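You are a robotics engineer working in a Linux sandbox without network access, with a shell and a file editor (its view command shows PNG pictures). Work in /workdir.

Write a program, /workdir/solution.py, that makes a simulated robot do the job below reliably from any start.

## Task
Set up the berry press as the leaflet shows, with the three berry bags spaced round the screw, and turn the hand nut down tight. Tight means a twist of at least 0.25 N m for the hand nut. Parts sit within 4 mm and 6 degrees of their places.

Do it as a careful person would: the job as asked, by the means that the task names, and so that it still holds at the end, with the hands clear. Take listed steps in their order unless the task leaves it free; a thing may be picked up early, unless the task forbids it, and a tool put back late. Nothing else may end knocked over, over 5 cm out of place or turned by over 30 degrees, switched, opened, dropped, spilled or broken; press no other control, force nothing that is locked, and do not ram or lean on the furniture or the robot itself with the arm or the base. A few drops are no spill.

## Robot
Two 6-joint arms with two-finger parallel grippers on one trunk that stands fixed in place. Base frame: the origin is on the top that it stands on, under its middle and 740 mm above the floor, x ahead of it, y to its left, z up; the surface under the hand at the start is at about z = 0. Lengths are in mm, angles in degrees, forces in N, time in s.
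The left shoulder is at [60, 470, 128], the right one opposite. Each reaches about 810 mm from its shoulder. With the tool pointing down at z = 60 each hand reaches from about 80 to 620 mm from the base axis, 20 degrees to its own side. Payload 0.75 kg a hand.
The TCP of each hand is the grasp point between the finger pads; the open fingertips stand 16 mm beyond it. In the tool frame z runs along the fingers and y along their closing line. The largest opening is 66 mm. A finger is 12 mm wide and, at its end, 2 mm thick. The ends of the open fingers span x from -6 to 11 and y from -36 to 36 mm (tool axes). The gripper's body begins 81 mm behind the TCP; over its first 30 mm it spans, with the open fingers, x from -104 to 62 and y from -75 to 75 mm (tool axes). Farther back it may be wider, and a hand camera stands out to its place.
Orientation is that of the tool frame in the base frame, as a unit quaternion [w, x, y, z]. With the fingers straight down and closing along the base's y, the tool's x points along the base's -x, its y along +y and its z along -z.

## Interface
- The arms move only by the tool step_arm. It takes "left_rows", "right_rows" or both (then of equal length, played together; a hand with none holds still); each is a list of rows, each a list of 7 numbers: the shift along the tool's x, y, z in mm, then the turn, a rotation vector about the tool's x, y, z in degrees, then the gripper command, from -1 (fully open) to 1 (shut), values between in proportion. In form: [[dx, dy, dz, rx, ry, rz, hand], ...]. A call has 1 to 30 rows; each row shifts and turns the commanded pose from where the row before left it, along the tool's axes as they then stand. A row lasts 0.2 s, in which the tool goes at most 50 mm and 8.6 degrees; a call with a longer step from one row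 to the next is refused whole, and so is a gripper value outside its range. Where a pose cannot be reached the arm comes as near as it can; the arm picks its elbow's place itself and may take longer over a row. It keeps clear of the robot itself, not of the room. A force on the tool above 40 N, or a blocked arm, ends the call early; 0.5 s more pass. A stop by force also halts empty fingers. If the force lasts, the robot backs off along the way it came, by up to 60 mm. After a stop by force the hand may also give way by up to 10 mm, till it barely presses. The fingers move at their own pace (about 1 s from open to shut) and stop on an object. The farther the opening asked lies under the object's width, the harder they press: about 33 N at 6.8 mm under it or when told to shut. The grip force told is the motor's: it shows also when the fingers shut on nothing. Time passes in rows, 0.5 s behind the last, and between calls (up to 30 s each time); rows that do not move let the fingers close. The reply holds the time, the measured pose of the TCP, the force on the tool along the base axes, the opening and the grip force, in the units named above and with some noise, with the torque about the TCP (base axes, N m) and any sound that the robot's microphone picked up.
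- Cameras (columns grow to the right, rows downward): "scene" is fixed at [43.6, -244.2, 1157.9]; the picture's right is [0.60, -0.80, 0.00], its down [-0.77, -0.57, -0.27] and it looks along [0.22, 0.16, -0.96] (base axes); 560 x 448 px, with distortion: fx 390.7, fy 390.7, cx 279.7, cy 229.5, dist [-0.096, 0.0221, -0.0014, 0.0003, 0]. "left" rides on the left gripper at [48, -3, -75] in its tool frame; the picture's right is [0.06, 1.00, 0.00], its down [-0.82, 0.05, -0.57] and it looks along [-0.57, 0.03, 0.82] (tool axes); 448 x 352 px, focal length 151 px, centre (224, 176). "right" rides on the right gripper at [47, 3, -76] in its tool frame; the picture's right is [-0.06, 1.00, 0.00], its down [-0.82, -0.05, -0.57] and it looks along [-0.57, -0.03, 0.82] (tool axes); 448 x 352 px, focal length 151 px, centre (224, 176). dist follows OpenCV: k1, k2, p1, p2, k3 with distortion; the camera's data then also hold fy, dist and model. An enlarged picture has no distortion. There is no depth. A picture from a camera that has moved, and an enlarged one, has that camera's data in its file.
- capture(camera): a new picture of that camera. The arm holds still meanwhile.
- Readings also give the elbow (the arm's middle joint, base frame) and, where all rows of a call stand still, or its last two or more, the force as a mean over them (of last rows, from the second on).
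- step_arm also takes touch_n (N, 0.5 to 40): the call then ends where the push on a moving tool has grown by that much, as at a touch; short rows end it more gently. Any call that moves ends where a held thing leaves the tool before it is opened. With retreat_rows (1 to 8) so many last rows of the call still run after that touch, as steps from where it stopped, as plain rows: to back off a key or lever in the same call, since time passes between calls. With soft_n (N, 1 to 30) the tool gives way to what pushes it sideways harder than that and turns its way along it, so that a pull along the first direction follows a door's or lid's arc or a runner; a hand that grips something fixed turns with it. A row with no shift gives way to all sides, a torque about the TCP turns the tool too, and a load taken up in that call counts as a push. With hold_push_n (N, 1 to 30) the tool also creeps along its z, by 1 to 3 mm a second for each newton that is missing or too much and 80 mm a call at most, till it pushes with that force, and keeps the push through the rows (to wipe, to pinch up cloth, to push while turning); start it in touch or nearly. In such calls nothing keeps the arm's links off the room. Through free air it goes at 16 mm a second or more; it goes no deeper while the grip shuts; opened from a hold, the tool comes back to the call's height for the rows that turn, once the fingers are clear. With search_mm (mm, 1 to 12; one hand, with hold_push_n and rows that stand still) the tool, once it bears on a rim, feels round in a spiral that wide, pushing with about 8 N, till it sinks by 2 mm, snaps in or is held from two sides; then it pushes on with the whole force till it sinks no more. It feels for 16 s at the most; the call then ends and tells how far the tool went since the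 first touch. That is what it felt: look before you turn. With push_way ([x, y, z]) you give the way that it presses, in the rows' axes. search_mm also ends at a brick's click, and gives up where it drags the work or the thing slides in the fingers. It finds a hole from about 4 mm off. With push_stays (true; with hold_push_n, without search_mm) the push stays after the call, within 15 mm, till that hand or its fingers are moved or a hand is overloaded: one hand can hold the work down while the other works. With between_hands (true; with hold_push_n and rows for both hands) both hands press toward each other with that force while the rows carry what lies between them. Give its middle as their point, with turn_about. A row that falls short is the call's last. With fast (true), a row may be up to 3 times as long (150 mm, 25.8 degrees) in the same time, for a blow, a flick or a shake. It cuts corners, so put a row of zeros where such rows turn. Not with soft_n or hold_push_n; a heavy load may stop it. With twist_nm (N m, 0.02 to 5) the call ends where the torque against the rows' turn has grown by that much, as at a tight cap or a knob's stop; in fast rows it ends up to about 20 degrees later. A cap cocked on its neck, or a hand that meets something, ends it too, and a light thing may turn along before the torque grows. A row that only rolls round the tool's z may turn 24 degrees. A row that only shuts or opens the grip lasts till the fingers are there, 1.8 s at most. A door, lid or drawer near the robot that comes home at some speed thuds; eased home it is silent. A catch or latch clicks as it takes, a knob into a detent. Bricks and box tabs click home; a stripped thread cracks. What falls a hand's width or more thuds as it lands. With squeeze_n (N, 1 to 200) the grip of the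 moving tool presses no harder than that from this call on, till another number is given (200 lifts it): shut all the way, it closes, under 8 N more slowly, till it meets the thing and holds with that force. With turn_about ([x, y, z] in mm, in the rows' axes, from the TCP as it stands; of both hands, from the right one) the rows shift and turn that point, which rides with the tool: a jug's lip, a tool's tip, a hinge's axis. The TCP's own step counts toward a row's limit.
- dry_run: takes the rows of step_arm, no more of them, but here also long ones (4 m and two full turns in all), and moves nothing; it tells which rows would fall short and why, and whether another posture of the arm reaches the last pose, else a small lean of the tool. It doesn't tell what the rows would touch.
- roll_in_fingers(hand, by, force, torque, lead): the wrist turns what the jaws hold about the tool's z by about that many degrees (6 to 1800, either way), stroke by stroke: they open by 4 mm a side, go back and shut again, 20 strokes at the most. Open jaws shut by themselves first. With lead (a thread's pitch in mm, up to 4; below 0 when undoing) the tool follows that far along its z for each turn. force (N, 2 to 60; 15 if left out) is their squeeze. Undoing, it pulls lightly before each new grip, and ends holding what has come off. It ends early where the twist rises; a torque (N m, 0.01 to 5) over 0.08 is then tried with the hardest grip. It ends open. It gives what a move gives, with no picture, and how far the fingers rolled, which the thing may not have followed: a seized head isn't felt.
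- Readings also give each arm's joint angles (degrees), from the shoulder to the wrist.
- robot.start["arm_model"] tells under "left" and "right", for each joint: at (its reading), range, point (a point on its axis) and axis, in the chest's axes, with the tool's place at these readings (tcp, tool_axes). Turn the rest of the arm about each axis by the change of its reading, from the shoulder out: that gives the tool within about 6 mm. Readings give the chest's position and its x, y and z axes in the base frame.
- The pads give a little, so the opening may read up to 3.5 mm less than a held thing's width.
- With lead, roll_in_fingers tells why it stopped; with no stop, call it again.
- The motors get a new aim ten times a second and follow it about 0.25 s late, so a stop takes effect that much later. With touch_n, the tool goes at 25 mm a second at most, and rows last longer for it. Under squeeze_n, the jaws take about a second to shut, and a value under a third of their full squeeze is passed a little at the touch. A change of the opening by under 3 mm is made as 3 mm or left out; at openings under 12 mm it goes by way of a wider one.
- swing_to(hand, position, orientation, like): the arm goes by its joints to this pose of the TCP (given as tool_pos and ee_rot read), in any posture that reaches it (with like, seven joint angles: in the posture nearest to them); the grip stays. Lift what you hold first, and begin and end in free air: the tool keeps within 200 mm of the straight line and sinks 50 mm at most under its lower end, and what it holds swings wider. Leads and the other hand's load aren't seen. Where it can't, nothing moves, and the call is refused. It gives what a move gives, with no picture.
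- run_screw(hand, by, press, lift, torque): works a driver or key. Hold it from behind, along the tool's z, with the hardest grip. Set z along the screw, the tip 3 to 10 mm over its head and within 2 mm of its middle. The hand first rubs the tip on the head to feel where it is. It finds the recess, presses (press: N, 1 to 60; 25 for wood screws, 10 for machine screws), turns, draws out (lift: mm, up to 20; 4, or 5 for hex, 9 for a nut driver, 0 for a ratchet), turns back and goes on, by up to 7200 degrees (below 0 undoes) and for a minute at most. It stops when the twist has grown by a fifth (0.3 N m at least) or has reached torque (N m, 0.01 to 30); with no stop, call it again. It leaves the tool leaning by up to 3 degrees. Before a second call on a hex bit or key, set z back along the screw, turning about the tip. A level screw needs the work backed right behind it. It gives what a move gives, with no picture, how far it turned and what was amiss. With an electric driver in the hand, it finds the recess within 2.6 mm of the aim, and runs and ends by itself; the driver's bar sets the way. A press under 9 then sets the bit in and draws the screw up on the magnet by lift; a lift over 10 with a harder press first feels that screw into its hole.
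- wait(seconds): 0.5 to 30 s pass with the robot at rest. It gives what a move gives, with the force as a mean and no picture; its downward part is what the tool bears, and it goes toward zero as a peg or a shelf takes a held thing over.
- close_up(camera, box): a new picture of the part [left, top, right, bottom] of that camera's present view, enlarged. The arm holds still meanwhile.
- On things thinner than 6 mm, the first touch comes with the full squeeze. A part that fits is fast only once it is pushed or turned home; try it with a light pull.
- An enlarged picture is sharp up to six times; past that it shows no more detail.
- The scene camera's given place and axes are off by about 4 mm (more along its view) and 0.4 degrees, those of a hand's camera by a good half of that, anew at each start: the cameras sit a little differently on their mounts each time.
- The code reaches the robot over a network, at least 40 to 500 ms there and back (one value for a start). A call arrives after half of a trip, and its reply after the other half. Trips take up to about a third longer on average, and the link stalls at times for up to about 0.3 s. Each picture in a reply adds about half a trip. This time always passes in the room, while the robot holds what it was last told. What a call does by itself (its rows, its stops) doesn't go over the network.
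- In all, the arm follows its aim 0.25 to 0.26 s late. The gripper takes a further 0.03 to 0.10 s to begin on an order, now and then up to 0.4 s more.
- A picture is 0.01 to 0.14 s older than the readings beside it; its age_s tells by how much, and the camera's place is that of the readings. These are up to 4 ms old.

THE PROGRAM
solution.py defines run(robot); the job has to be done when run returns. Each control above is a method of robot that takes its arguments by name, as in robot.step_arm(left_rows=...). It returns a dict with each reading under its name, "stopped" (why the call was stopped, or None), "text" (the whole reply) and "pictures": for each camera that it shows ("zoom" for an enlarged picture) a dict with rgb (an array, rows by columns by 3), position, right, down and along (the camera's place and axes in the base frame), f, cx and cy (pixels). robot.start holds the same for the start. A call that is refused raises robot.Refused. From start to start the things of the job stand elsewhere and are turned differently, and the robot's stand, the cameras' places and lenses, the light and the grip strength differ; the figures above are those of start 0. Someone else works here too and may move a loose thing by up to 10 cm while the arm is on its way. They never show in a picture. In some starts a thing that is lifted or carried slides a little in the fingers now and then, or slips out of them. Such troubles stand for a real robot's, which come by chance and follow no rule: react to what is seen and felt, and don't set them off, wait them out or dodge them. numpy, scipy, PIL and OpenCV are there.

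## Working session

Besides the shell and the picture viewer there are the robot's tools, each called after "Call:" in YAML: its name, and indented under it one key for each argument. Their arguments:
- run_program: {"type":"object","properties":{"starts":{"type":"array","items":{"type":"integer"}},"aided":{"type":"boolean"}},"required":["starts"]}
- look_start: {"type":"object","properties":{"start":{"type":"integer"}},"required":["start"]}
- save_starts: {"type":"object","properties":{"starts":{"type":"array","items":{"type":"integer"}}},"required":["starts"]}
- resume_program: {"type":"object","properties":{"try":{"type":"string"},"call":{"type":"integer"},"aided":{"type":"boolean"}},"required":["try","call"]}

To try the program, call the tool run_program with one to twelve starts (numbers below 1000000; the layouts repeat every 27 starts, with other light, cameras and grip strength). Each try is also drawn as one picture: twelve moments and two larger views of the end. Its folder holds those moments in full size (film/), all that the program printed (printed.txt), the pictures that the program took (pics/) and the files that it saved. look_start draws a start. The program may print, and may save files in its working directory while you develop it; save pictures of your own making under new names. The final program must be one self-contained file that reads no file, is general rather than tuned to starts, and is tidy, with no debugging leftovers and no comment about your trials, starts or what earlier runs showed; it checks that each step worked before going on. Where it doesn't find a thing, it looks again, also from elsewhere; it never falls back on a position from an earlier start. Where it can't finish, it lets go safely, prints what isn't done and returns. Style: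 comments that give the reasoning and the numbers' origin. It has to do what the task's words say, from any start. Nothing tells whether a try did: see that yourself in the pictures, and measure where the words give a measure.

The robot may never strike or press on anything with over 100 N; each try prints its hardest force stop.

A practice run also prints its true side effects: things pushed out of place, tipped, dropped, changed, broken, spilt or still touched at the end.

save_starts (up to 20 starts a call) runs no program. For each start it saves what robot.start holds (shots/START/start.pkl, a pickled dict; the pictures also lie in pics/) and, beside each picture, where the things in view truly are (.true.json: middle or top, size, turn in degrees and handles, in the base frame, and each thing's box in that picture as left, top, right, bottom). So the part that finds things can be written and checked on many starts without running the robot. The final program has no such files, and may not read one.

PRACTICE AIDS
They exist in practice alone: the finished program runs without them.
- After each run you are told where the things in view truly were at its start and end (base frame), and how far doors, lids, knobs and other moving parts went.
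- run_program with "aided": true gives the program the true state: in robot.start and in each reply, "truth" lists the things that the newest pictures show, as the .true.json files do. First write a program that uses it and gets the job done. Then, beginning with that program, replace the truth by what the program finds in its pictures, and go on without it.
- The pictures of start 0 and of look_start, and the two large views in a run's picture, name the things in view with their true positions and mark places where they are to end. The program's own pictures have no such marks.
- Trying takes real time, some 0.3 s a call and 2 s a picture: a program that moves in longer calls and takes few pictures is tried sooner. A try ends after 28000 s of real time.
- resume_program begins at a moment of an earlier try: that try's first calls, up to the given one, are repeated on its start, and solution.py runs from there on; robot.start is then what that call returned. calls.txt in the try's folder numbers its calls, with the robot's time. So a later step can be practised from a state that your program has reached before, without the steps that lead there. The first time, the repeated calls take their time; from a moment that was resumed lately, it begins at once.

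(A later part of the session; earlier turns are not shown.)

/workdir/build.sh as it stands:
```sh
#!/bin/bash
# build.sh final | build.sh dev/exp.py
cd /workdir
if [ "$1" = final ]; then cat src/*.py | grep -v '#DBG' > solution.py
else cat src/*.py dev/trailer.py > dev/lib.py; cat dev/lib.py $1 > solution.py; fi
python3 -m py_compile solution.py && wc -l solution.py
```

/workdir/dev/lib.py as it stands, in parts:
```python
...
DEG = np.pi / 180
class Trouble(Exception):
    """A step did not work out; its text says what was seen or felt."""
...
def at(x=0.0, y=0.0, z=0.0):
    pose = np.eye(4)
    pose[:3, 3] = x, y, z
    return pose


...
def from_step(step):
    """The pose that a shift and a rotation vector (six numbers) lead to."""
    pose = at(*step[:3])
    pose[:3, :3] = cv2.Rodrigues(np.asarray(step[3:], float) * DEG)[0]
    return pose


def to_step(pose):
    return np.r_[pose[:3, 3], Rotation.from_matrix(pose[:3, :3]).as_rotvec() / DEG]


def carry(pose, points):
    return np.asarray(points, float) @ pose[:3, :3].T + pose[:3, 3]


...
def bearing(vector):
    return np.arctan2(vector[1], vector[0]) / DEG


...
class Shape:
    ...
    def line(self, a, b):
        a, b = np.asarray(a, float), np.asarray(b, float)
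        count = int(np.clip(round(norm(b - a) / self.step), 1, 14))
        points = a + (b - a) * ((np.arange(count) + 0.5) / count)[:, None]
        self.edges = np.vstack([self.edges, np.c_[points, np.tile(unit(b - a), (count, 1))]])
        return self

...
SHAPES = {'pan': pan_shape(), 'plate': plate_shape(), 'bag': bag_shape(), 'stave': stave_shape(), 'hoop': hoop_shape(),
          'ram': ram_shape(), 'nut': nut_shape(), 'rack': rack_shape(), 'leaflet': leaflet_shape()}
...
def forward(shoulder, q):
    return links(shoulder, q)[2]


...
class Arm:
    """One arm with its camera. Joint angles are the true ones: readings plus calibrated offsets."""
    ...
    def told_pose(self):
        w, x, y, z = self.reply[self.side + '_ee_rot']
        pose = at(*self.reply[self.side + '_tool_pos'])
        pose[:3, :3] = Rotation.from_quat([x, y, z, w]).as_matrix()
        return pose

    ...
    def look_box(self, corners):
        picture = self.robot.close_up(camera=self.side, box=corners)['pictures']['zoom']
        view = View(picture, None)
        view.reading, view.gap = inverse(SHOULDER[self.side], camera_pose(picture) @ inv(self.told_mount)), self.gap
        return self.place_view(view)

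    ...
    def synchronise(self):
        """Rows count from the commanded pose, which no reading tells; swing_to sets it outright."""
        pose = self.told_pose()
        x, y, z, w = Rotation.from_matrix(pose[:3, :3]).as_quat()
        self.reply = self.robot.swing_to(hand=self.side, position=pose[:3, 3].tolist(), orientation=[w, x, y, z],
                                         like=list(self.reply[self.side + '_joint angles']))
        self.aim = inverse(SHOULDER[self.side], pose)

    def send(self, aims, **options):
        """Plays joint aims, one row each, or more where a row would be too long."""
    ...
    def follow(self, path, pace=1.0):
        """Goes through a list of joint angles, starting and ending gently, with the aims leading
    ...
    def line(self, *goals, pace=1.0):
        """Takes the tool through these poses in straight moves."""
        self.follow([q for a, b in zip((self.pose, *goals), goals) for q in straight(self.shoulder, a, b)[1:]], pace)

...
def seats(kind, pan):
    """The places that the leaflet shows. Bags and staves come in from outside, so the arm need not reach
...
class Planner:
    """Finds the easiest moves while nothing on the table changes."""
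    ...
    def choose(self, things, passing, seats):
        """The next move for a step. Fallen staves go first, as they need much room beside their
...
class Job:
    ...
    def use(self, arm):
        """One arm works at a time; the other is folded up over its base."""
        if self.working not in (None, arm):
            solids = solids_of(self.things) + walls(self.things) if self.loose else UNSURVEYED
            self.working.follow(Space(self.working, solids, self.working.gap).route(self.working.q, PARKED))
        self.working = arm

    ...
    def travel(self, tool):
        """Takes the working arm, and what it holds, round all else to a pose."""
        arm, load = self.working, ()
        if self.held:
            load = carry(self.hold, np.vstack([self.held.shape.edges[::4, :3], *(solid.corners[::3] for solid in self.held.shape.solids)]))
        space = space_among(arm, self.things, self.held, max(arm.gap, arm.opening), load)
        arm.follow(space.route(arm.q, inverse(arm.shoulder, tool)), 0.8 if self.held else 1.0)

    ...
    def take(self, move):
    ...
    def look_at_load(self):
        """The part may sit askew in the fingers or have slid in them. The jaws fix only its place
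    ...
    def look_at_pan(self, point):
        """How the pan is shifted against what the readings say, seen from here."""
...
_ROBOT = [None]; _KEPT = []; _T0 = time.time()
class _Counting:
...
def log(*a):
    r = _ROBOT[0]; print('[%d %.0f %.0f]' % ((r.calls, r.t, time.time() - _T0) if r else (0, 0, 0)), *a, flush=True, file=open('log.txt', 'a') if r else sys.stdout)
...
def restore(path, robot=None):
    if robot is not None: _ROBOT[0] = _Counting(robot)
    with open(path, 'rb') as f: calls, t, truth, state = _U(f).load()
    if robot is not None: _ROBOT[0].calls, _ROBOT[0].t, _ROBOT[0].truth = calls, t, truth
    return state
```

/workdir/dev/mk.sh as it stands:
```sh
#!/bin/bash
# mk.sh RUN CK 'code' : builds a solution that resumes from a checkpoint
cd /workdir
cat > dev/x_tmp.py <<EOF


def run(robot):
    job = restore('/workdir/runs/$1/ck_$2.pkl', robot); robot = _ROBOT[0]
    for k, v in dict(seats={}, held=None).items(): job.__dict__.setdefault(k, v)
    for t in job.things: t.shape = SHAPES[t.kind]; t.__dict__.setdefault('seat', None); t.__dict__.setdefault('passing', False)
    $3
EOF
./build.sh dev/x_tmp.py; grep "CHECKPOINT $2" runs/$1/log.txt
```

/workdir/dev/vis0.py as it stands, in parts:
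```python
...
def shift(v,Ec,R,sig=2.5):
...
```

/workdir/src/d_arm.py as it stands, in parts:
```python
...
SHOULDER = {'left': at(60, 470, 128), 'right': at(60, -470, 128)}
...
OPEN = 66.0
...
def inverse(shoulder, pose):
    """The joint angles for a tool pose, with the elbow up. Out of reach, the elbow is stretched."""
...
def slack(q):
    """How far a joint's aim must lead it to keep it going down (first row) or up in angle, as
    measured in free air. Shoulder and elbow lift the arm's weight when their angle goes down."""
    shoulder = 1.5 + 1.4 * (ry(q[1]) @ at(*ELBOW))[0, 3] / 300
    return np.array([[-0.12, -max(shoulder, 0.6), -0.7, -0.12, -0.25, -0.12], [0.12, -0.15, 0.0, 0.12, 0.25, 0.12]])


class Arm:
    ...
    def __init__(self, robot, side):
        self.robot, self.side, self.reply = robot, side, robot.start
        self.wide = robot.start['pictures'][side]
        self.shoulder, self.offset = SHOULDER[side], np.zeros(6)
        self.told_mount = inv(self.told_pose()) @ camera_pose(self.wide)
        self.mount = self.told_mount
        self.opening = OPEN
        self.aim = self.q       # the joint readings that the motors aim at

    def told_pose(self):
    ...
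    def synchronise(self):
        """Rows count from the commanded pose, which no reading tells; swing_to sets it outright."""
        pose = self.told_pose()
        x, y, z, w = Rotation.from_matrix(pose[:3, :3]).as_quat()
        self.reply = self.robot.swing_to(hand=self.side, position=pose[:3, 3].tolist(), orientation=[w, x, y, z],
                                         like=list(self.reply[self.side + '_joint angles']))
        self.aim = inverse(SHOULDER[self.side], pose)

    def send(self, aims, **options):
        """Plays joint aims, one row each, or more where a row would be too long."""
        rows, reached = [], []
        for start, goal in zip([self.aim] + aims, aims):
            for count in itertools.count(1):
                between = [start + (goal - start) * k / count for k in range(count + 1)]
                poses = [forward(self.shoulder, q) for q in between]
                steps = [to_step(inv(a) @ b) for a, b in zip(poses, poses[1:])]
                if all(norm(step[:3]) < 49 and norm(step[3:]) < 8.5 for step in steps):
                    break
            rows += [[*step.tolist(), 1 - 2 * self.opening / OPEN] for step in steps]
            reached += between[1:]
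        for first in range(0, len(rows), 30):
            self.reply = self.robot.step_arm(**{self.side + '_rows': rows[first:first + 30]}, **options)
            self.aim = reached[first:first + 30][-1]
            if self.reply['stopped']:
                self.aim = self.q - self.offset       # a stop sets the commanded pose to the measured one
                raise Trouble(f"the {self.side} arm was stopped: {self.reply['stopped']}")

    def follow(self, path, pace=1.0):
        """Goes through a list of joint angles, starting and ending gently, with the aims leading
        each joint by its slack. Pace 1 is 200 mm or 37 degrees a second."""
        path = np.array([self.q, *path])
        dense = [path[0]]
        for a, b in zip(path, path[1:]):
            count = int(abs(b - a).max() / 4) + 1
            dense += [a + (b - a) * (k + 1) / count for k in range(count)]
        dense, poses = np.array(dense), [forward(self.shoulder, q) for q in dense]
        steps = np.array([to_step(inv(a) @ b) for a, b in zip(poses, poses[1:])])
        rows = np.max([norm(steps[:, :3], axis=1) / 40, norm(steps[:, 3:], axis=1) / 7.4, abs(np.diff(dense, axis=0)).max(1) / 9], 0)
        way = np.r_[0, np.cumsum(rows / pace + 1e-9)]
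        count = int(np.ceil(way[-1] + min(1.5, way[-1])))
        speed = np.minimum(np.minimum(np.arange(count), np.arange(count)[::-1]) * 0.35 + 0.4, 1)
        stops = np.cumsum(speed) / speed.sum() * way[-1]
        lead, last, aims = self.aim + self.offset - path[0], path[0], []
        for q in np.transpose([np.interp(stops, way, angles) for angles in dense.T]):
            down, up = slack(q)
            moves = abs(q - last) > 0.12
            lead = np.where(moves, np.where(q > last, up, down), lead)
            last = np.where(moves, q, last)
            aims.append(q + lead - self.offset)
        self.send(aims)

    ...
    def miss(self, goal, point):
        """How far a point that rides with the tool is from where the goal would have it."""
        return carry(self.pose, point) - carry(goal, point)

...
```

```bash
cd /workdir; cat runs/029_start1/log.txt | sed 's/  */ /g'
```

```text
[320 436 3] q [-43.59 39.4 39.59 -21.01 80.38 45.18] lead [ 0.26 -0.7 -0.34 -0.31 -0.22 0.52]
[332 450 13] step mean [-0.02 1.52 -0.3 0.41 0.76 -0.16] sd [0.05 0.32 0.48 0.12 0.22 0.22]
[344 467 25] step2 mean [-0.05 1.68 -0.09 0.43 0.78 -0.24] sd [0.05 0.06 0.42 0.12 0.27 0.16]
[356 491 41] ramp mean [-0.07 1.71 0.01 0.36 0.37 -0.04] sd [0.05 0.09 0.38 0.14 0.31 0.13]
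[368 505 52] neg mean [-0.39 1.74 0.21 0.1 -0.38 -0.2 ] sd [0.07 0.06 0.31 0.14 0.26 0.15]
[380 536 73] degauss mean [-0.24 1.69 0.13 0.2 -0.01 -0.07] sd [0.04 0.05 0.3 0.08 0.26 0.12]
[392 568 97] deg2 mean [-0.24 1.64 0.39 0.22 -0.17 0.03] sd [0.05 0.08 0.49 0.12 0.33 0.15]
[404 606 125] deg3 mean [-0.29 1.64 0.11 0.22 -0.14 -0.15] sd [0.05 0.05 0.3 0.09 0.22 0.12]
[416 625 140] short mean [-0.27 1.64 -0.01 0.23 -0.12 -0.2 ] sd [0.05 0.08 0.31 0.07 0.24 0.09]
[436 641 153] creep 1 0 [-0. 0.01 0.01 0.02 0.1 0.11 0.2 0.2 0.21 0.22 0.31 0.32 0.4 0.42 0.51 0.52 0.61 0.62 0.63 0.6 ]
[436 641 153] creep 1 1 [ 0.13 0.12 0.12 0.02 0.1 0.09 -0.04 -0.03 0.02 -0.03 0.19 0.16 0.18 0.05 -0.07 0.12 0.11 0.12 0.15 0.09]
[436 641 153] creep 1 2 [0.38 0.41 0.41 0.68 0.47 1.16 1.46 1.43 1.15 1.22 1.21 1.26 1.76 1.87 2.11 2.35 1.93 1.89 1.88 2. ]
[436 641 153] creep 1 3 [ 0. 0. 0. 0.02 0.03 -0.02 -0.04 -0.04 0.47 0.44 0.52 0.51 0.5 0.52 0.48 0.49 0.51 0.51 0.96 1.1 ]
[436 641 153] creep 1 4 [-0.25 -0.12 -0.12 0.41 0.56 0.05 0.28 0.3 0.75 0.73 0.82 0.8 0.79 1.17 0.95 0.89 1.68 1.6 1.59 1.48]
[436 641 153] creep 1 5 [0.07 0.14 0.14 0.16 0.1 0.35 0.51 0.5 0.36 0.46 0.66 0.68 0.78 0.8 0.87 0.89 0.83 0.84 0.94 0.77]
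[456 657 165] creep -1 0 [ 0.05 0.07 0.07 0.07 0.07 0.03 -0.04 -0.05 -0.13 -0.21 -0.3 -0.28 -0.28 -0.28 -0.32 -0.38 -0.44 -0.44 -0.48 -0.48]
[456 657 165] creep -1 1 [ 0.13 -0. -0.01 -0.03 -0.07 -0.04 -0.08 0.06 -0.08 -0.08 -0.18 -0.03 -0.03 0.03 0.04 -0.19 -0.01 -0.01 -0.16 -0.1 ]
[456 657 165] creep -1 2 [-0.22 -0.01 -0.07 -0.1 -0.6 -0.43 -0.65 -0.9 -0.84 -0.84 -0.63 -0.88 -0.91 -1.69 -1.65 -1.2 -1.56 -1.59 -1.88 -2.45]
[456 657 165] creep -1 3 [-0.14 -0.15 -0.38 -0.38 -0.4 -0.54 -0.38 -0.62 -0.47 -0.58 -0.47 -0.82 -0.81 -0.78 -1.05 -1.03 -1.04 -1.04 -1.16 -1.13]
[456 657 165] creep -1 4 [ 0.25 0.3 0.22 0.19 0.23 -0.43 -0.11 -0.36 -0.32 -0.71 -0.82 -0.81 -0.79 -0.37 -0.89 -1. -0.94 -0.91 -1.18 -0.84]
[456 657 165] creep -1 5 [ 0.15 0.18 0.1 0.18 0.07 0.12 -0.07 -0.13 -0.23 -0.32 -0.19 -0.2 -0.21 -0.51 -0.44 -0.43 -0.37 -0.38 -0.37 -0.62]
```

```bash
cd /workdir; cat > dev/x_ins.py <<'EOF'


def run(robot):
    job = restore('/workdir/runs/026_start1/ck_07.pkl', robot); robot = _ROBOT[0]
    for t in job.things: t.shape = SHAPES[t.kind]
    move = Planner(job.arms, job.things).choose([t for t in job.loose if t.kind == 'stave'], [], [s for s in job.seats['stave'] if s not in [t.seat for t in job.fitted]])
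    arm, seat, end = move.arm, move.seat, move.end
    job.use(arm); job.travel(at(30, 0, 90) @ end @ move.grip.pose)
    amp = np.array([0.4, 0, 1.0, 0.5, 0.9, 0.5]); a0 = arm.aim.copy()
    for k in range(26):
        if k < 8: arm.reply = robot.wait(seconds=0.5)
        else: arm.send([a0 + (k - 7) * amp / 10])
        r = arm.reply
        v = arm.look_box([200, 150, 275, 209])
        log(r['left_tool_pos'], r['left_ee_rot'], r['left_joint angles'], arm.q - arm.offset, v.reading)
    p = robot.close_up(camera='left', box=[200, 150, 275, 209]); log({k: v for k, v in p['pictures']['zoom'].items() if k != 'rgb'}, list(p))
EOF
./build.sh dev/x_ins.py
```

```text
1535 solution.py
```

Call:
resume_program:
  try: "026_start1"
  call: 319
  aided: true

```text
start 1: the program ran to its end; ended at 462 s after 54 calls; force stops 0; side effects: none; picture: runs/030_start1/film.png
truly, at the start (base frame, mm): press pan middle [339.0, 1.0, 85.0], turned -90.0 degrees; drain plate middle [453.0, -380.0, 10.0], turned -4.0 degrees; berry bag middle [462.0, 475.0, 25.0], turned 123.0 degrees; berry bag middle [258.0, 254.0, 25.0], turned -110.0 degrees; berry bag middle [73.0, 215.0, 25.0], turned -111.0 degrees; stave middle [376.0, 441.0, 54.0], turned 160.0 degrees; stave middle [168.0, 190.0, 54.0], turned -101.0 degrees; stave middle [489.0, 361.0, 54.0], turned -84.0 degrees; stave middle [166.0, 142.0, 54.0], turned -2.0 degrees; stave middle [140.0, 84.0, 54.0], turned -53.0 degrees; stave middle [239.0, 472.0, 54.0], turned -155.0 degrees; stave middle [136.0, 257.0, 54.0], turned 125.0 degrees; stave middle [469.0, 270.0, 54.0], turned 30.0 degrees; stave middle [249.0, 182.0, 54.0], turned 44.0 degrees; stave middle [69.0, 161.0, 54.0], turned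 -74.0 degrees; hoop middle [187.0, -246.0, 8.0], turned -137.0 degrees
truly, at the end (base frame, mm): press pan middle [339.0, 1.0, 85.0], turned -90.0 degrees; drain plate middle [349.0, 1.0, 56.0], turned 10.0 degrees; berry bag middle [367.0, 31.0, 74.0], turned 4.0 degrees; berry bag middle [313.0, 0.0, 74.0], turned -49.0 degrees; berry bag middle [368.0, -31.0, 74.0], turned -65.0 degrees; stave middle [376.0, 441.0, 54.0], turned 160.0 degrees; stave middle [168.0, 190.0, 54.0], turned -101.0 degrees; stave middle [329.0, -62.0, 84.0], turned -108.0 degrees; stave middle [404.0, -38.0, 84.0], turned -36.0 degrees; stave middle [370.0, -62.0, 84.0], turned -72.0 degrees; stave middle [239.0, 472.0, 54.0], turned -155.0 degrees; stave middle [136.0, 257.0, 54.0], turned 125.0 degrees; stave middle [469.0, 270.0, 54.0], turned 30.0 degrees; stave middle [249.0, 182.0, 54.0], turned 44.0 degrees; stave middle [69.0, 161.0, 54.0], turned -74.0 degrees; hoop middle [187.0, -246.0, 8.0], turned -137.0 degrees
```

```bash
cd /workdir; cat runs/030_start1/log.txt | sed 's/  */ /g; s/^\[[0-9 ]*\] //'
```

```text
[444.9, 0.3, 208.2] [0.195, 0.694, 0.669, -0.181] [43.8, 39.5, 0.0, 39.3, 21.7, 79.2, -48.4] [-43.8 39.31 39.69 -21.73 78.96 48.31] [-43.82 39.57 39.15 -21.82 79.22 48.26]
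[445.0, 0.2, 208.3] [0.195, 0.694, 0.669, -0.181] [43.8, 39.5, 0.0, 39.3, 21.8, 79.2, -48.4] [-43.8 39.37 39.56 -21.73 79.02 48.28] [-43.8 39.61 39.05 -21.83 79.25 48.26]
[445.1, 0.2, 208.3] [0.195, 0.694, 0.669, -0.181] [43.8, 39.5, 0.0, 39.3, 21.8, 79.2, -48.4] [-43.8 39.4 39.51 -21.73 79.05 48.28] [-43.79 39.63 39.03 -21.83 79.24 48.27]
[445.2, 0.2, 208.4] [0.195, 0.694, 0.669, -0.181] [43.8, 39.5, 0.0, 39.2, 21.8, 79.2, -48.4] [-43.79 39.44 39.42 -21.73 79.09 48.27] [-43.79 39.67 38.95 -21.84 79.26 48.26]
[445.4, 0.2, 208.4] [0.195, 0.694, 0.669, -0.181] [43.7, 39.6, 0.0, 39.2, 21.8, 79.2, -48.4] [-43.77 39.49 39.32 -21.73 79.14 48.26] [-43.78 39.69 38.92 -21.84 79.27 48.26]
[445.4, 0.2, 208.4] [0.195, 0.694, 0.668, -0.182] [43.7, 39.6, 0.0, 39.1, 21.8, 79.3, -48.4] [-43.72 39.5 39.34 -21.89 79.14 48.41] [-43.78 39.7 38.91 -21.84 79.25 48.26]
[445.6, 0.1, 208.5] [0.195, 0.694, 0.668, -0.182] [43.7, 39.6, 0.0, 39.1, 21.8, 79.3, -48.4] [-43.72 39.59 39.16 -21.89 79.23 48.38] [-43.78 39.69 38.95 -21.85 79.22 48.27]
[445.7, 0.1, 208.5] [0.195, 0.694, 0.668, -0.182] [43.7, 39.6, 0.0, 39.1, 21.8, 79.3, -48.4] [-43.71 39.62 39.11 -21.89 79.25 48.38] [-43.77 39.72 38.9 -21.85 79.25 48.27]
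[446.1, 0.2, 208.3] [0.196, 0.695, 0.667, -0.181] [43.7, 39.7, 0.0, 39.1, 21.8, 79.2, -48.6] [-43.7 39.58 39.23 -21.82 79.1 48.6 ] [-43.71 39.74 38.89 -21.88 79.24 48.52]
[446.7, 0.3, 206.2] [0.196, 0.695, 0.667, -0.181] [43.6, 39.7, 0.0, 39.4, 21.8, 79.0, -48.8] [-43.65 39.56 39.67 -21.87 78.73 48.81] [-43.7 39.72 39.27 -21.91 78.94 48.65]
[445.2, 1.6, 205.0] [0.19, 0.696, 0.668, -0.181] [43.6, 39.7, 0.0, 39.4, 21.8, 79.6, -48.7] [-43.66 39.64 39.58 -21.81 79.42 48.65] [-43.68 39.85 39.15 -21.89 79.64 48.65]
[445.3, 1.6, 205.1] [0.19, 0.696, 0.668, -0.181] [43.6, 39.8, 0.0, 39.3, 21.8, 79.7, -48.7] [-43.65 39.67 39.49 -21.81 79.47 48.64] [-43.67 39.87 39.1 -21.89 79.66 48.65]
[446.0, 2.0, 204.4] [0.19, 0.696, 0.668, -0.182] [43.6, 39.8, 0.0, 39.4, 21.8, 79.6, -48.7] [-43.53 39.72 39.58 -21.97 79.4 48.8 ] [-43.61 39.91 39.18 -21.88 79.58 48.62]
[446.0, 2.9, 203.8] [0.187, 0.696, 0.669, -0.181] [43.5, 39.8, 0.0, 39.4, 21.8, 79.8, -48.8] [-43.51 39.87 39.3 -21.81 79.85 48.62] [-43.53 39.94 39.12 -21.88 79.83 48.61]
[446.1, 2.9, 203.8] [0.188, 0.697, 0.669, -0.181] [43.5, 39.8, 0.0, 39.4, 21.8, 79.8, -48.8] [-43.5 39.79 39.46 -21.82 79.7 48.76] [-43.52 39.96 39.1 -21.87 79.84 48.63]
[447.0, 3.7, 203.6] [0.188, 0.697, 0.668, -0.181] [43.4, 39.9, 0.0, 39.4, 21.8, 79.8, -48.9] [-43.36 39.82 39.46 -21.9 79.73 48.98] [-43.43 39.84 39.39 -21.89 79.69 48.89]
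[446.5, 5.0, 202.6] [0.184, 0.697, 0.669, -0.181] [43.3, 39.9, 0.0, 39.4, 21.8, 80.2, -49.0] [-43.3 39.86 39.47 -21.88 80.14 48.89] [-43.36 39.88 39.37 -21.87 80.18 48.86]
[446.5, 5.1, 202.2] [0.183, 0.697, 0.669, -0.181] [43.3, 39.9, 0.0, 39.4, 21.8, 80.2, -49.0] [-43.29 39.95 39.35 -21.87 80.28 48.86] [-43.34 39.89 39.41 -21.87 80.17 48.87]
[447.0, 6.3, 196.0] [0.18, 0.698, 0.67, -0.18] [43.2, 39.9, 0.0, 40.5, 21.8, 79.8, -49.3] [-43.21 39.82 40.67 -21.82 79.56 49.32] [-43.24 39.99 40.25 -21.88 79.91 49.16]
[447.1, 7.6, 195.7] [0.177, 0.698, 0.67, -0.18] [43.1, 39.9, 0.0, 40.4, 21.8, 80.0, -49.3] [-43.1 39.93 40.45 -21.83 80.03 49.31] [-43.14 39.96 40.35 -21.87 79.98 49.19]
[446.9, 8.0, 195.4] [0.176, 0.698, 0.67, -0.18] [43.1, 39.9, 0.0, 40.5, 21.8, 80.2, -49.4] [-43.08 39.9 40.54 -21.83 80.1 49.33] [-43.16 39.98 40.28 -21.86 80.25 49.23]
[447.1, 9.1, 195.3] [0.174, 0.699, 0.67, -0.181] [43.0, 39.9, 0.0, 40.4, 21.8, 80.4, -49.4] [-42.94 40. 40.34 -21.97 80.49 49.46] [-43.03 40. 40.28 -21.88 80.37 49.26]
[447.6, 10.9, 195.3] [0.173, 0.699, 0.671, -0.176] [43.0, 39.9, 0.0, 40.3, 21.3, 80.8, -49.3] [-42.97 39.78 40.58 -21.37 80.54 49.34] [-43.03 40.02 40.05 -21.33 80.82 49.22]
[447.9, 10.7, 194.8] [0.173, 0.699, 0.671, -0.176] [43.0, 40.0, 0.0, 40.3, 21.2, 80.7, -49.3] [-42.96 39.88 40.5 -21.37 80.53 49.35] [-43.02 39.99 40.21 -21.31 80.67 49.23]
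[447.7, 10.8, 191.0] [0.171, 0.699, 0.672, -0.175] [43.0, 40.0, 0.0, 40.9, 21.2, 80.3, -49.5] [-43.02 39.85 41.21 -21.24 80.09 49.43] [-43.03 40.08 40.73 -21.3 80.34 49.32]
[446.8, 12.1, 190.6] [0.166, 0.701, 0.671, -0.175] [43.0, 40.0, 0.0, 41.0, 21.2, 80.9, -49.5] [-42.97 40.04 40.81 -21.23 80.91 49.52] [-43.02 39.99 40.74 -21.29 80.87 49.37]
{'position': array([446.8, 89.1, 236.4]), 'right': array([ 1. , 0.01, -0.03]), 'down': array([ 0.03, -0.45, 0.89]), 'along': array([-0.01, -0.89, -0.45]), 'f': 900.9, 'cx': 143.5, 'cy': 155.1, 'age_s': 0.038} ['stopped', 'text', '5.97 times; it has an f, cx and cy of its own', 'truth', 'pictures']
```

```bash
cd /workdir; cat > dev/x_ins.py <<'EOF'


def run(robot):
    job = restore('/workdir/runs/026_start1/ck_07.pkl', robot); robot = _ROBOT[0]
    for t in job.things: t.shape = SHAPES[t.kind]
    move = Planner(job.arms, job.things).choose([t for t in job.loose if t.kind == 'stave'], [], [s for s in job.seats['stave'] if s not in [t.seat for t in job.fitted]])
    arm, seat, end = move.arm, move.seat, move.end
    job.use(arm); arm.opening = 25; job.travel(at(15, 0, 90) @ end @ move.grip.pose); arm.line(at(15, 0, 45) @ end @ move.grip.pose, pace=0.3)
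    foot = inv(move.grip.pose)[:3, 3]
    rng = np.random.default_rng(0)
    base = arm.aim.copy(); log('q', arm.q, 'lead', arm.aim + arm.offset - arm.q)
    base[1] -= 0.8
    def polar(q):
        p = carry(inv(arm.shoulder) @ forward(arm.shoulder, q), foot); return np.array([norm(p), bearing(p) * DEG * 570])
    J = lambda: np.array(arm.reply['left_joint angles'])[[0, 1, 3, 4, 5, 6]] * [-1, 1, 1, -1, 1, -1]
    pats = {'step': [1, 1, 0], 'step3': [3, 3, 1.5, 0], 'ramp': [1.5, 1.5, 1.2, .9, .6, .3, 0], 'neg': [-1, -1, 0], 'neg3': [-3, -3, -1.5, 0],
            'degauss': [1, -.85, .7, -.6, .5, -.4, .3, -.2, .1, 0], 'short': [1.5, -1, .6, -.3, 0]}
    for amp in (np.array([0.4, 0, 0, 0.5, 0.9, 0.5]), np.array([0.4, 0, 1.0, 0.5, 0.9, 0.5])):
      for name, pat in pats.items():
        res = []
        for k in range(10):
            target = base + rng.uniform(-.3, .3, 6) * (amp > 0)
            arm.send([target + amp * p for p in pat])
            res.append(np.r_[polar(arm.q) - polar(target + arm.offset), J() - target])
        log(amp[2], name, 'mean', np.mean(res, 0), 'sd', np.std(res, 0))
    res = []
    for k in range(10):
        p0 = polar(arm.q); z0 = carry(arm.pose, foot)[2]
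        arm.send([base + [0, d, 0, 0, 0, 0] for d in (1.0, 1.4, 1.8, 2.2)]); p1 = polar(arm.q); z1 = carry(arm.pose, foot)[2]
        log('arc', p1 - p0, z1 - z0, J() - arm.aim)
        arm.send([base + [0, d, 0, 0, 0, 0] + amp * p for d, p in zip((-1, -2.5, -3, -1, 0, 0.6, 0.6), (0, 0, 1.5, -1, .6, -.3, 0))])
EOF
./build.sh dev/x_ins.py
```

```text
1550 solution.py
```

Call:
resume_program:
  try: "026_start1"
  call: 319
  aided: true

```text
start 1: the program ran to its end; ended at 700 s after 162 calls; force stops 0; side effects: none; picture: runs/031_start1/film.png
truly, at the start (base frame, mm): press pan middle [339.0, 1.0, 85.0], turned -90.0 degrees; drain plate middle [453.0, -380.0, 10.0], turned -4.0 degrees; berry bag middle [462.0, 475.0, 25.0], turned 123.0 degrees; berry bag middle [258.0, 254.0, 25.0], turned -110.0 degrees; berry bag middle [73.0, 215.0, 25.0], turned -111.0 degrees; stave middle [376.0, 441.0, 54.0], turned 160.0 degrees; stave middle [168.0, 190.0, 54.0], turned -101.0 degrees; stave middle [489.0, 361.0, 54.0], turned -84.0 degrees; stave middle [166.0, 142.0, 54.0], turned -2.0 degrees; stave middle [140.0, 84.0, 54.0], turned -53.0 degrees; stave middle [239.0, 472.0, 54.0], turned -155.0 degrees; stave middle [136.0, 257.0, 54.0], turned 125.0 degrees; stave middle [469.0, 270.0, 54.0], turned 30.0 degrees; stave middle [249.0, 182.0, 54.0], turned 44.0 degrees; stave middle [69.0, 161.0, 54.0], turned -74.0 degrees; hoop middle [187.0, -246.0, 8.0], turned -137.0 degrees
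truly, at the end (base frame, mm): press pan middle [339.0, 1.0, 85.0], turned -90.0 degrees; drain plate middle [349.0, 1.0, 56.0], turned 10.0 degrees; berry bag middle [367.0, 31.0, 74.0], turned 4.0 degrees; berry bag middle [313.0, 0.0, 74.0], turned -49.0 degrees; berry bag middle [368.0, -31.0, 74.0], turned -65.0 degrees; stave middle [376.0, 441.0, 54.0], turned 160.0 degrees; stave middle [168.0, 190.0, 54.0], turned -101.0 degrees; stave middle [329.0, -62.0, 84.0], turned -108.0 degrees; stave middle [404.0, -38.0, 84.0], turned -36.0 degrees; stave middle [370.0, -62.0, 84.0], turned -72.0 degrees; stave middle [239.0, 472.0, 54.0], turned -155.0 degrees; stave middle [136.0, 257.0, 54.0], turned 125.0 degrees; stave middle [469.0, 270.0, 54.0], turned 30.0 degrees; stave middle [249.0, 182.0, 54.0], turned 44.0 degrees; stave middle [69.0, 161.0, 54.0], turned -74.0 degrees; hoop middle [187.0, -246.0, 8.0], turned -137.0 degrees
```

```bash
cd /workdir; cat runs/031_start1/log.txt | sed 's/  */ /g; s/^\[[0-9 ]*\] //'
```

```text
q [-44.56 34.83 55.93 -21.46 68.46 48.73] lead [ 0.11 -3.08 0.72 -0.75 -0.5 0.52]
0.0 step mean [-0.98 1.36 0.01 2.83 -0.54 0.52 0.68 -0.19] sd [0.64 0.24 0.06 0.1 0.04 0.12 0.14 0.06]
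0.0 step3 mean [-1.59 1.92 -0.02 2.54 -0.71 0.66 0.95 -0.1 ] sd [0.87 0.38 0.06 0.07 0.15 0.13 0.2 0.14]
0.0 ramp mean [-0.49 0.48 -0.17 2.33 -1.07 0.76 1. -0.54] sd [0.87 0.43 0.07 0.05 0.12 0.15 0.2 0.15]
0.0 neg mean [ 2.65 -4.14 -0.57 2.27 -1.08 0.48 0.27 -0.93] sd [0.68 0.42 0.04 0.03 0.31 0.13 0.28 0.17]
0.0 neg3 mean [ 1.59 -3.93 -0.57 2.18 -0.84 0.56 0.24 -1. ] sd [1.07 0.48 0.07 0. 0.18 0.12 0.26 0.14]
0.0 degauss mean [ 0.95 -1.4 -0.4 2.1 -1.36 0.81 0.85 -0.96] sd [0.51 0.48 0.04 0.04 0.22 0.08 0.21 0.15]
0.0 short mean [ 1.24 -1.75 -0.38 2.15 -1.76 0.76 1.16 -0.99] sd [0.64 0.5 0.04 0.05 0.08 0.07 0.18 0.17]
1.0 step mean [-1.41 -0.06 -0.22 2.18 -1.44 0.92 1.44 -0.89] sd [0.5 0.52 0.07 0. 0.16 0.1 0.18 0.16]
1.0 step3 mean [-1.63 0.06 -0.26 2.18 -1.29 0.96 1.39 -0.91] sd [0.57 0.62 0.06 0. 0.27 0.1 0.18 0.19]
1.0 ramp mean [-1.59 0.31 -0.29 2.18 -1.68 1.1 1.67 -1.06] sd [0.7 0.4 0.05 0. 0.15 0.1 0.18 0.12]
1.0 neg mean [ 3.3 -2.47 -0.44 2.18 -2.37 0.66 1.23 -1.17] sd [0.84 0.47 0.09 0. 0.25 0.15 0.24 0.19]
1.0 neg3 mean [ 3.78 -2.45 -0.47 2.24 -2.56 0.71 1.26 -1.33] sd [1. 0.39 0.09 0.05 0.37 0.13 0.3 0.1 ]
1.0 degauss mean [ 1.3 -0.9 -0.37 2.29 -2.54 1.01 1.77 -1.26] sd [0.39 0.3 0.04 0.03 0.21 0.1 0.24 0.14]
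1.0 short mean [ 1.6 -0.71 -0.36 2.38 -2.78 1.04 1.91 -1.44] sd [0.35 0.47 0.06 0. 0.2 0.1 0.16 0.14]
arc [-1.72 0.39] -15.099873261847833 [-0.45 1.48 -2.96 0.92 1.94 -1.23]
arc [0.27 0.41] -15.263807718681988 [-0.35 1.78 -2.66 1.12 1.84 -1.43]
arc [-1.41 0.68] -17.579055894033715 [-0.35 1.58 -2.66 1.12 1.94 -1.33]
arc [0.04 0.86] -15.577793645846 [-0.35 1.48 -2.66 1.22 1.64 -1.63]
arc [0.62 0.44] -13.887898782387438 [-0.45 1.48 -2.76 1.12 1.64 -1.53]
arc [-0.49 0.24] -14.68008417870712 [-0.45 1.58 -2.76 1.02 1.84 -1.53]
arc [ 1.11 -0.21] -13.093380819547349 [-0.35 1.28 -2.46 0.92 1.44 -1.43]
arc [0.64 0.61] -14.289712506014169 [-0.45 1.28 -2.56 1.12 1.44 -1.73]
arc [-0.69 1.05] -17.478910737721463 [-0.35 1.48 -2.56 1.12 1.64 -1.63]
arc [-1.42 -0.55] -16.29878987663696 [-0.45 1.18 -2.36 0.92 1.34 -1.73]
```

```bash
cd /workdir; cat > dev/x_ins.py <<'EOF'


def run(robot):
    robot = _ROBOT[0] = _Counting(robot)
    arm = Arm(robot, 'left'); arm.synchronise()
    arm.follow([np.array([-30, 5, 75, 10, 80, 20.])])
    home = arm.aim.copy(); amp = np.array([0.4, 2.5, 1.0, 0.5, 0.9, 0.5])
    def where():
        for k in range(1): arm.send([home + amp * p for p in (1, -.85, .7, -.6, .5, -.4, .3, -.2, .1, 0)])
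        return arm.told_pose()
    last = where()
    def test(name, rows, calls):
        nonlocal last
        for k in range(calls): robot.step_arm(left_rows=[[*map(float, r), -1] for r in rows])
        now = where(); log(name, to_step(inv(last) @ now)); last = now
    test('none', [np.zeros(6)], 1)
    test('none', [np.zeros(6)], 1)
    test('zero calls', [np.zeros(6)], 30)
    test('rot .04 x120=4.8', [[0, 0, 0, 0, 0, 0.04]] * 30, 4)
    test('shift .04 x120=4.8', [[0, 0.04, 0, 0, 0, 0]] * 30, 4)
    test('rot -.14 x60=-8.4', [[0, 0, 0, 0, 0, -0.14]] * 30, 2)
    a = np.array([0, 20, 0, 0, 0, 4.]); b = to_step(inv(from_step(a)))
    test('screw', [a, b] * 15, 1)
    a = np.array([0, 0, 0, 3, 3, 3.]); b = -a
    test('rot pair', [a, b] * 15, 1)
    a = np.array([0, 0, 0, 4, 0, 0.]); b = np.array([0, 0, 0, 0, 4, 0.]); c = to_step(inv(from_step(a) @ from_step(b)))
    test('rot loop', [a, b, c] * 10, 1)
    a = np.array([0, 0, 0, 1, 1, 1.]); b = -a
    test('rot pair calls', [a, b], 20)
    a = np.array([5, 5, 5, 0, 0, 0.]); b = -a
    test('shift pair calls', [a, b], 20)
    test('none', [np.zeros(6)], 1)
EOF
./build.sh dev/x_ins.py
```

```text
1551 solution.py
```

Call:
run_program:
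  starts: [1]
  aided: true

```text
start 1: the program ran to its end; ended at 191 s after 101 calls; force stops 0; side effects: none; picture: runs/032_start1/film.png
truly, at the start (base frame, mm): press pan middle [339.0, 1.0, 85.0], turned -90.0 degrees; drain plate middle [453.0, -380.0, 10.0], turned -4.0 degrees; berry bag middle [462.0, 475.0, 25.0], turned 123.0 degrees; berry bag middle [258.0, 254.0, 25.0], turned -110.0 degrees; berry bag middle [73.0, 215.0, 25.0], turned -111.0 degrees; stave middle [376.0, 441.0, 54.0], turned 160.0 degrees; stave middle [168.0, 190.0, 54.0], turned -101.0 degrees; stave middle [489.0, 361.0, 54.0], turned -84.0 degrees; stave middle [166.0, 142.0, 54.0], turned -2.0 degrees; stave middle [140.0, 84.0, 54.0], turned -53.0 degrees; stave middle [239.0, 472.0, 54.0], turned -155.0 degrees; stave middle [136.0, 257.0, 54.0], turned 125.0 degrees; stave middle [469.0, 270.0, 54.0], turned 30.0 degrees; stave middle [249.0, 182.0, 54.0], turned 44.0 degrees; stave middle [69.0, 161.0, 54.0], turned -74.0 degrees; hoop middle [187.0, -246.0, 8.0], turned -137.0 degrees
truly, at the end (base frame, mm): press pan middle [339.0, 1.0, 85.0], turned -90.0 degrees; drain plate middle [453.0, -380.0, 10.0], turned -4.0 degrees; berry bag middle [462.0, 475.0, 25.0], turned 123.0 degrees; berry bag middle [258.0, 254.0, 25.0], turned -110.0 degrees; berry bag middle [73.0, 215.0, 25.0], turned -111.0 degrees; stave middle [376.0, 441.0, 54.0], turned 160.0 degrees; stave middle [168.0, 190.0, 54.0], turned -101.0 degrees; stave middle [489.0, 361.0, 54.0], turned -84.0 degrees; stave middle [166.0, 142.0, 54.0], turned -2.0 degrees; stave middle [140.0, 84.0, 54.0], turned -53.0 degrees; stave middle [239.0, 472.0, 54.0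], turned -155.0 degrees; stave middle [136.0, 257.0, 54.0], turned 125.0 degrees; stave middle [469.0, 270.0, 54.0], turned 30.0 degrees; stave middle [249.0, 182.0, 54.0], turned 44.0 degrees; stave middle [69.0, 161.0, 54.0], turned -74.0 degrees; hoop middle [187.0, -246.0, 8.0], turned -137.0 degrees
```

```bash
cd /workdir; cat runs/032_start1/log.txt | sed 's/  */ /g; s/^\[[0-9 ]*\] //'; head -c 900 runs/032_start1/calls.txt
```

```text
none [-0.21 -0.35 1.14 0.03 0.11 -0.09]
none [-0.98 1.33 0.99 -0.03 -0.11 0.09]
zero calls [ 1.2 -0.83 -0.79 0.1 0.22 -0.03]
rot .04 x120=4.8 [-0.88 1.03 -0.43 0.01 -0.06 4.84]
shift .04 x120=4.8 [-0.15 0.21 -0.11 -0.36 -0.22 0.06]
rot -.14 x60=-8.4 [ 0.58 0.24 0.58 0.22 0.24 -8.56]
screw [ 0.03 -0.94 -2. -0.15 -0.06 0.01]
rot pair [-0.07 0.39 1.32 0.27 0.01 0.07]
rot loop [ 0.05 0.1 -0.09 -0.04 0.14 0.13]
rot pair calls [ 0.36 0.17 -1.57 -0.27 -0.01 -0.07]
shift pair calls [-0.34 0.1 2.18 0.25 0.01 -0.03]
none [-0.22 0.92 -1.51 -0.24 -0.04 0.18]
1 0.8 s swing_to
2 3.1 s step_arm
3 5.9 s step_arm
4 6.7 s step_arm
5 9.5 s step_arm
6 10.3 s step_arm
7 13.2 s step_arm
8 13.9 s step_arm
9 14.7 s step_arm
10 15.5 s step_arm
11 16.3 s step_arm
12 17.1 s step_arm
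13 17.8 s step_arm
14 18.7 s step_arm
15 19.4 s step_arm
16 20.2 s step_arm
17 21.0 s step_arm
18 21.8 s step_arm
19 22.6 s step_arm
20 23.4 s step_arm
21 24.1 s step_arm
22 24.9 s step_arm
23 25.7 s step_arm
24 26.5 s step_arm
25 27.3 s step_arm
26 28.1 s step_arm
27 28.8 s step_arm
28 29.6 s step_arm
29 30.4 s step_arm
30 31.1 s step_arm
31 32.0 s step_arm
32 32.8 s step_arm
33 33.6 s step_arm
34 34.4 s step_arm
35 35.2 s step_arm
36 36.0 s step_arm
37 36.7 s step_arm
38 39.5 s step_arm
39 46.1 s step_arm
40 52.7 s step_arm
41 59.2 s step_arm
42 65.8 s step_arm
43 68.6 s step_arm
44 75.2 s step_arm
45 81.8 s step_arm
46 88.3 s step_arm
47 94.9 s step_arm
48 97.7 s step_arm
49
```

```bash
cd /workdir; python3 - <<'EOF'
s=open('dev/x_ins.py').read()
s=s[:s.index("    test('none'")]+'''    test('shift .1 x120=12', [[0, 0.1, 0, 0, 0, 0]] * 30, 4)
    test('shift -.06 x120=-7.2', [[0, -0.06, 0, 0, 0, 0]] * 30, 4)
    test('shift .14 x120=16.8', [[0, 0.14, 0, 0, 0, 0]] * 30, 4)
    test('shift -.26 x60=-15.6', [[0, -0.26, 0, 0, 0, 0]] * 30, 2)
    test('1.04,-1 x120=4.8', [[0, 1.04, 0, 0, 0, 0], [0, -1, 0, 0, 0, 0]] * 15, 8)
    test('rot .004 x300=1.2', [[0, 0, 0, 0, 0, 0.004]] * 30, 10)
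    test('rot .014 x300=4.2', [[0, 0, 0, 0, 0, 0.014]] * 30, 10)
'''
open('dev/x_ins.py','w').write(s)
EOF
./build.sh dev/x_ins.py
```

```text
1541 solution.py
```

Call:
run_program:
  starts: [1]
  aided: true

```text
start 1: the program ran to its end; ended at 302 s after 52 calls; force stops 0; side effects: none; picture: runs/033_start1/film.png
truly, at the start (base frame, mm): press pan middle [339.0, 1.0, 85.0], turned -90.0 degrees; drain plate middle [453.0, -380.0, 10.0], turned -4.0 degrees; berry bag middle [462.0, 475.0, 25.0], turned 123.0 degrees; berry bag middle [258.0, 254.0, 25.0], turned -110.0 degrees; berry bag middle [73.0, 215.0, 25.0], turned -111.0 degrees; stave middle [376.0, 441.0, 54.0], turned 160.0 degrees; stave middle [168.0, 190.0, 54.0], turned -101.0 degrees; stave middle [489.0, 361.0, 54.0], turned -84.0 degrees; stave middle [166.0, 142.0, 54.0], turned -2.0 degrees; stave middle [140.0, 84.0, 54.0], turned -53.0 degrees; stave middle [239.0, 472.0, 54.0], turned -155.0 degrees; stave middle [136.0, 257.0, 54.0], turned 125.0 degrees; stave middle [469.0, 270.0, 54.0], turned 30.0 degrees; stave middle [249.0, 182.0, 54.0], turned 44.0 degrees; stave middle [69.0, 161.0, 54.0], turned -74.0 degrees; hoop middle [187.0, -246.0, 8.0], turned -137.0 degrees
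truly, at the end (base frame, mm): press pan middle [339.0, 1.0, 85.0], turned -90.0 degrees; drain plate middle [453.0, -380.0, 10.0], turned -4.0 degrees; berry bag middle [462.0, 475.0, 25.0], turned 123.0 degrees; berry bag middle [258.0, 254.0, 25.0], turned -110.0 degrees; berry bag middle [73.0, 215.0, 25.0], turned -111.0 degrees; stave middle [376.0, 441.0, 54.0], turned 160.0 degrees; stave middle [168.0, 190.0, 54.0], turned -101.0 degrees; stave middle [489.0, 361.0, 54.0], turned -84.0 degrees; stave middle [166.0, 142.0, 54.0], turned -2.0 degrees; stave middle [140.0, 84.0, 54.0], turned -53.0 degrees; stave middle [239.0, 472.0, 54.0], turned -155.0 degrees; stave middle [136.0, 257.0, 54.0], turned 125.0 degrees; stave middle [469.0, 270.0, 54.0], turned 30.0 degrees; stave middle [249.0, 182.0, 54.0], turned 44.0 degrees; stave middle [69.0, 161.0, 54.0], turned -74.0 degrees; hoop middle [187.0, -246.0, 8.0], turned -137.0 degrees
```

```bash
cd /workdir; cat runs/033_start1/log.txt | sed 's/  */ /g; s/^\[[0-9 ]*\] //'
```

```text
shift .1 x120=12 [-0.01 12.01 1.13 0.03 0.11 -0.09]
shift -.06 x120=-7.2 [ 0.52 -11.21 -1.34 0.06 0.12 -0.04]
shift .14 x120=16.8 [-0.95 12.48 1.72 -0.08 -0.23 0.13]
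shift -.26 x60=-15.6 [ 0.59 -19.09 -1.16 -0.05 0.15 0.03]
1.04,-1 x120=4.8 [-1.08 0.36 0.29 0.07 -0.18 0.12]
rot .004 x300=1.2 [ 0.2 0.51 -1.19 -0.15 -0.05 0.01]
rot .014 x300=4.2 [0.61 0.36 0.27 0.1 0.1 2.82]
```

```bash
cd /workdir; python3 - <<'EOF'
s=open('src/d_arm.py').read()
s=s.replace("""        self.aim = self.q       # the joint readings that the motors aim at
""","""        self.aim_at(self.told_pose())

    def aim_at(self, pose):
        \"\"\"Notes the commanded pose, and the joint readings that the motors aim at with it.\"\"\"
        self.commanded, self.aim = pose, inverse(SHOULDER[self.side], pose)
""")
s=s.replace("""        self.aim = inverse(SHOULDER[self.side], pose)

    def send""","""        self.aim_at(pose)

    def send""")
a=s.index("    def send("); b=s.index("    def follow(")
s=s[:a]+'''    def send(self, aims, **options):
        """Plays joint aims, one row each, or more where a row would be too long. The robot takes rows
        to 0.1 mm and 0.01 degrees, so they are rounded here and the next row makes up for it."""
        rows, reached = [], [self.commanded]
        for start, goal in zip([self.aim] + aims, aims):
            for count in itertools.count(1):
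                poses = [forward(SHOULDER[self.side], start + (goal - start) * k / count) for k in range(count + 1)]
                steps = [to_step(inv(a) @ b) for a, b in zip(poses, poses[1:])]
                if all(norm(step[:3]) < 49 and norm(step[3:]) < 8.5 for step in steps):
                    break
            for pose in poses[1:]:
                step = [round(float(value), digits) for value, digits in zip(to_step(inv(reached[-1]) @ pose), (1, 1, 1, 2, 2, 2))]
                rows.append(step + [1 - 2 * self.opening / OPEN])
                reached.append(reached[-1] @ from_step(step))
        for first in range(0, len(rows), 30):
            self.reply = self.robot.step_arm(**{self.side + '_rows': rows[first:first + 30]}, **options)
            if self.reply['stopped']:
                self.aim_at(self.told_pose())       # a stop sets the commanded pose to the measured one
                raise Trouble(f"the {self.side} arm was stopped: {self.reply['stopped']}")
        self.commanded, self.aim = reached[-1], aims[-1]

'''+s[b:]
open('src/d_arm.py','w').write(s)
s=open('dev/mk.sh').read()
s=s.replace("    $3","    for a in job.arms: a.__dict__.setdefault('commanded', forward(SHOULDER[a.side], a.aim))\n    $3")
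open('dev/mk.sh','w').write(s)
EOF
cat > dev/x_ins.py <<'EOF'

SHAKE = np.array([0.4, 0, -1.0, 0.5, 0.9, 0.5])

def run(robot):
    job = restore('/workdir/runs/026_start1/ck_07.pkl', robot); robot = _ROBOT[0]
    for t in job.things: t.shape = SHAPES[t.kind]
    for a in job.arms: a.commanded = forward(SHOULDER[a.side], a.aim)
    job.working.synchronise()
    move = Planner(job.arms, job.things).choose([t for t in job.loose if t.kind == 'stave'], [], [s for s in job.seats['stave'] if s not in [t.seat for t in job.fitted]])
    job.take(move); arm, seat, end = move.arm, move.seat, move.end
    job.travel(seat.ways[0] @ end @ inv(job.hold)); arm.line(seat.ways[1] @ end @ inv(job.hold), pace=0.4)
    first = True; shift = np.zeros(3)
    for variant in 'ABC' * 6:
        job.look_at_load()
        if first: end = job.look_at_pan(carry(end, [0, 0, 16])) @ end; first = False
        tool, foot = at(z=16) @ end @ inv(job.hold), job.hold[:3, 3]; m = lambda: arm.miss(tool, foot).round(1)
        mouth = carry(tool, foot); per_mm = 1 / norm((mouth - arm.shoulder[:3, 3])[:2]) / DEG; up = np.array([0, -per_mm, 0, 0, 0, 0])
        out = []
        arm.follow([inverse(arm.shoulder, at(*shift) @ tool) + 9 * up], 0.25)
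        for k in range(5):
            q = inverse(arm.shoulder, at(*shift) @ tool)
            centre = q + slack(q).mean(0) - arm.offset; centre[1] = arm.aim[1] - 0.5 * (k == 0)
            arm.send([centre + SHAKE * p for p in (1, -.85, .7, -.55, .4, -.25, .1, 0)])
            ahead = carry(forward(arm.shoulder, arm.q - up * m()[2]), foot) - mouth
            out += ['z%.0f' % m()[2], ahead[:2].round(1)]
            if norm(ahead[:2]) < 0.6: break
            shift[:2] -= 0.75 * ahead[:2]
        q2 = (arm.q - up * m()[2])[1] - arm.offset[1] + slack(q)[1, 1]
        a2 = arm.q[1] - arm.offset[1] + slack(q)[1, 1]
        n = 6 if variant != 'C' else 2
        arm.send([np.r_[centre[0], a, centre[2:]] + SHAKE * (-1) ** i * (0.5 if variant == 'B' else 0) * (i < n - 1) for i, a in enumerate(np.linspace(a2, q2 + 7 * per_mm, n))])
        out += ['->', m()]
        if m()[2] > -4:
            centre = arm.aim.copy()
            arm.send([centre + SHAKE * p for p in (.7, -.7, .6, -.55, .4, -.25, .1, 0)]); out += ['shake', m()]
        log('TRY', variant, shift[:2].round(1), *out)
        arm.line(at(z=18) @ tool, pace=0.25)
EOF
./build.sh dev/x_ins.py
```

```text
1562 solution.py
```

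Call:
resume_program:
  try: "026_start1"
  call: 319
  aided: true

```text
start 1: the program ran to its end; ended at 669 s after 147 calls; force stops 0; side effects: bp stave7 is still touched; picture: runs/034_start1/film.png
truly, at the start (base frame, mm): press pan middle [339.0, 1.0, 85.0], turned -90.0 degrees; drain plate middle [453.0, -380.0, 10.0], turned -4.0 degrees; berry bag middle [462.0, 475.0, 25.0], turned 123.0 degrees; berry bag middle [258.0, 254.0, 25.0], turned -110.0 degrees; berry bag middle [73.0, 215.0, 25.0], turned -111.0 degrees; stave middle [376.0, 441.0, 54.0], turned 160.0 degrees; stave middle [168.0, 190.0, 54.0], turned -101.0 degrees; stave middle [489.0, 361.0, 54.0], turned -84.0 degrees; stave middle [166.0, 142.0, 54.0], turned -2.0 degrees; stave middle [140.0, 84.0, 54.0], turned -53.0 degrees; stave middle [239.0, 472.0, 54.0], turned -155.0 degrees; stave middle [136.0, 257.0, 54.0], turned 125.0 degrees; stave middle [469.0, 270.0, 54.0], turned 30.0 degrees; stave middle [249.0, 182.0, 54.0], turned 44.0 degrees; stave middle [69.0, 161.0, 54.0], turned -74.0 degrees; hoop middle [187.0, -246.0, 8.0], turned -137.0 degrees
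truly, at the end (base frame, mm): press pan middle [339.0, 1.0, 85.0], turned -90.0 degrees; drain plate middle [349.0, 1.0, 56.0], turned 10.0 degrees; berry bag middle [367.0, 31.0, 74.0], turned 4.0 degrees; berry bag middle [313.0, 0.0, 74.0], turned -49.0 degrees; berry bag middle [368.0, -31.0, 74.0], turned -65.0 degrees; stave middle [376.0, 441.0, 54.0], turned 160.0 degrees; stave middle [168.0, 190.0, 54.0], turned -101.0 degrees; stave middle [329.0, -62.0, 84.0], turned -108.0 degrees; stave middle [404.0, -38.0, 84.0], turned -36.0 degrees; stave middle [370.0, -62.0, 84.0], turned -72.0 degrees; stave middle [239.0, 472.0, 54.0], turned -155.0 degrees; stave middle [136.0, 257.0, 54.0], turned 125.0 degrees; stave middle [416.0, 1.0, 114.0], turned 0.0 degrees; stave middle [249.0, 182.0, 54.0], turned 44.0 degrees; stave middle [69.0, 161.0, 54.0], turned -74.0 degrees; hoop middle [187.0, -246.0, 8.0], turned -137.0 degrees
```

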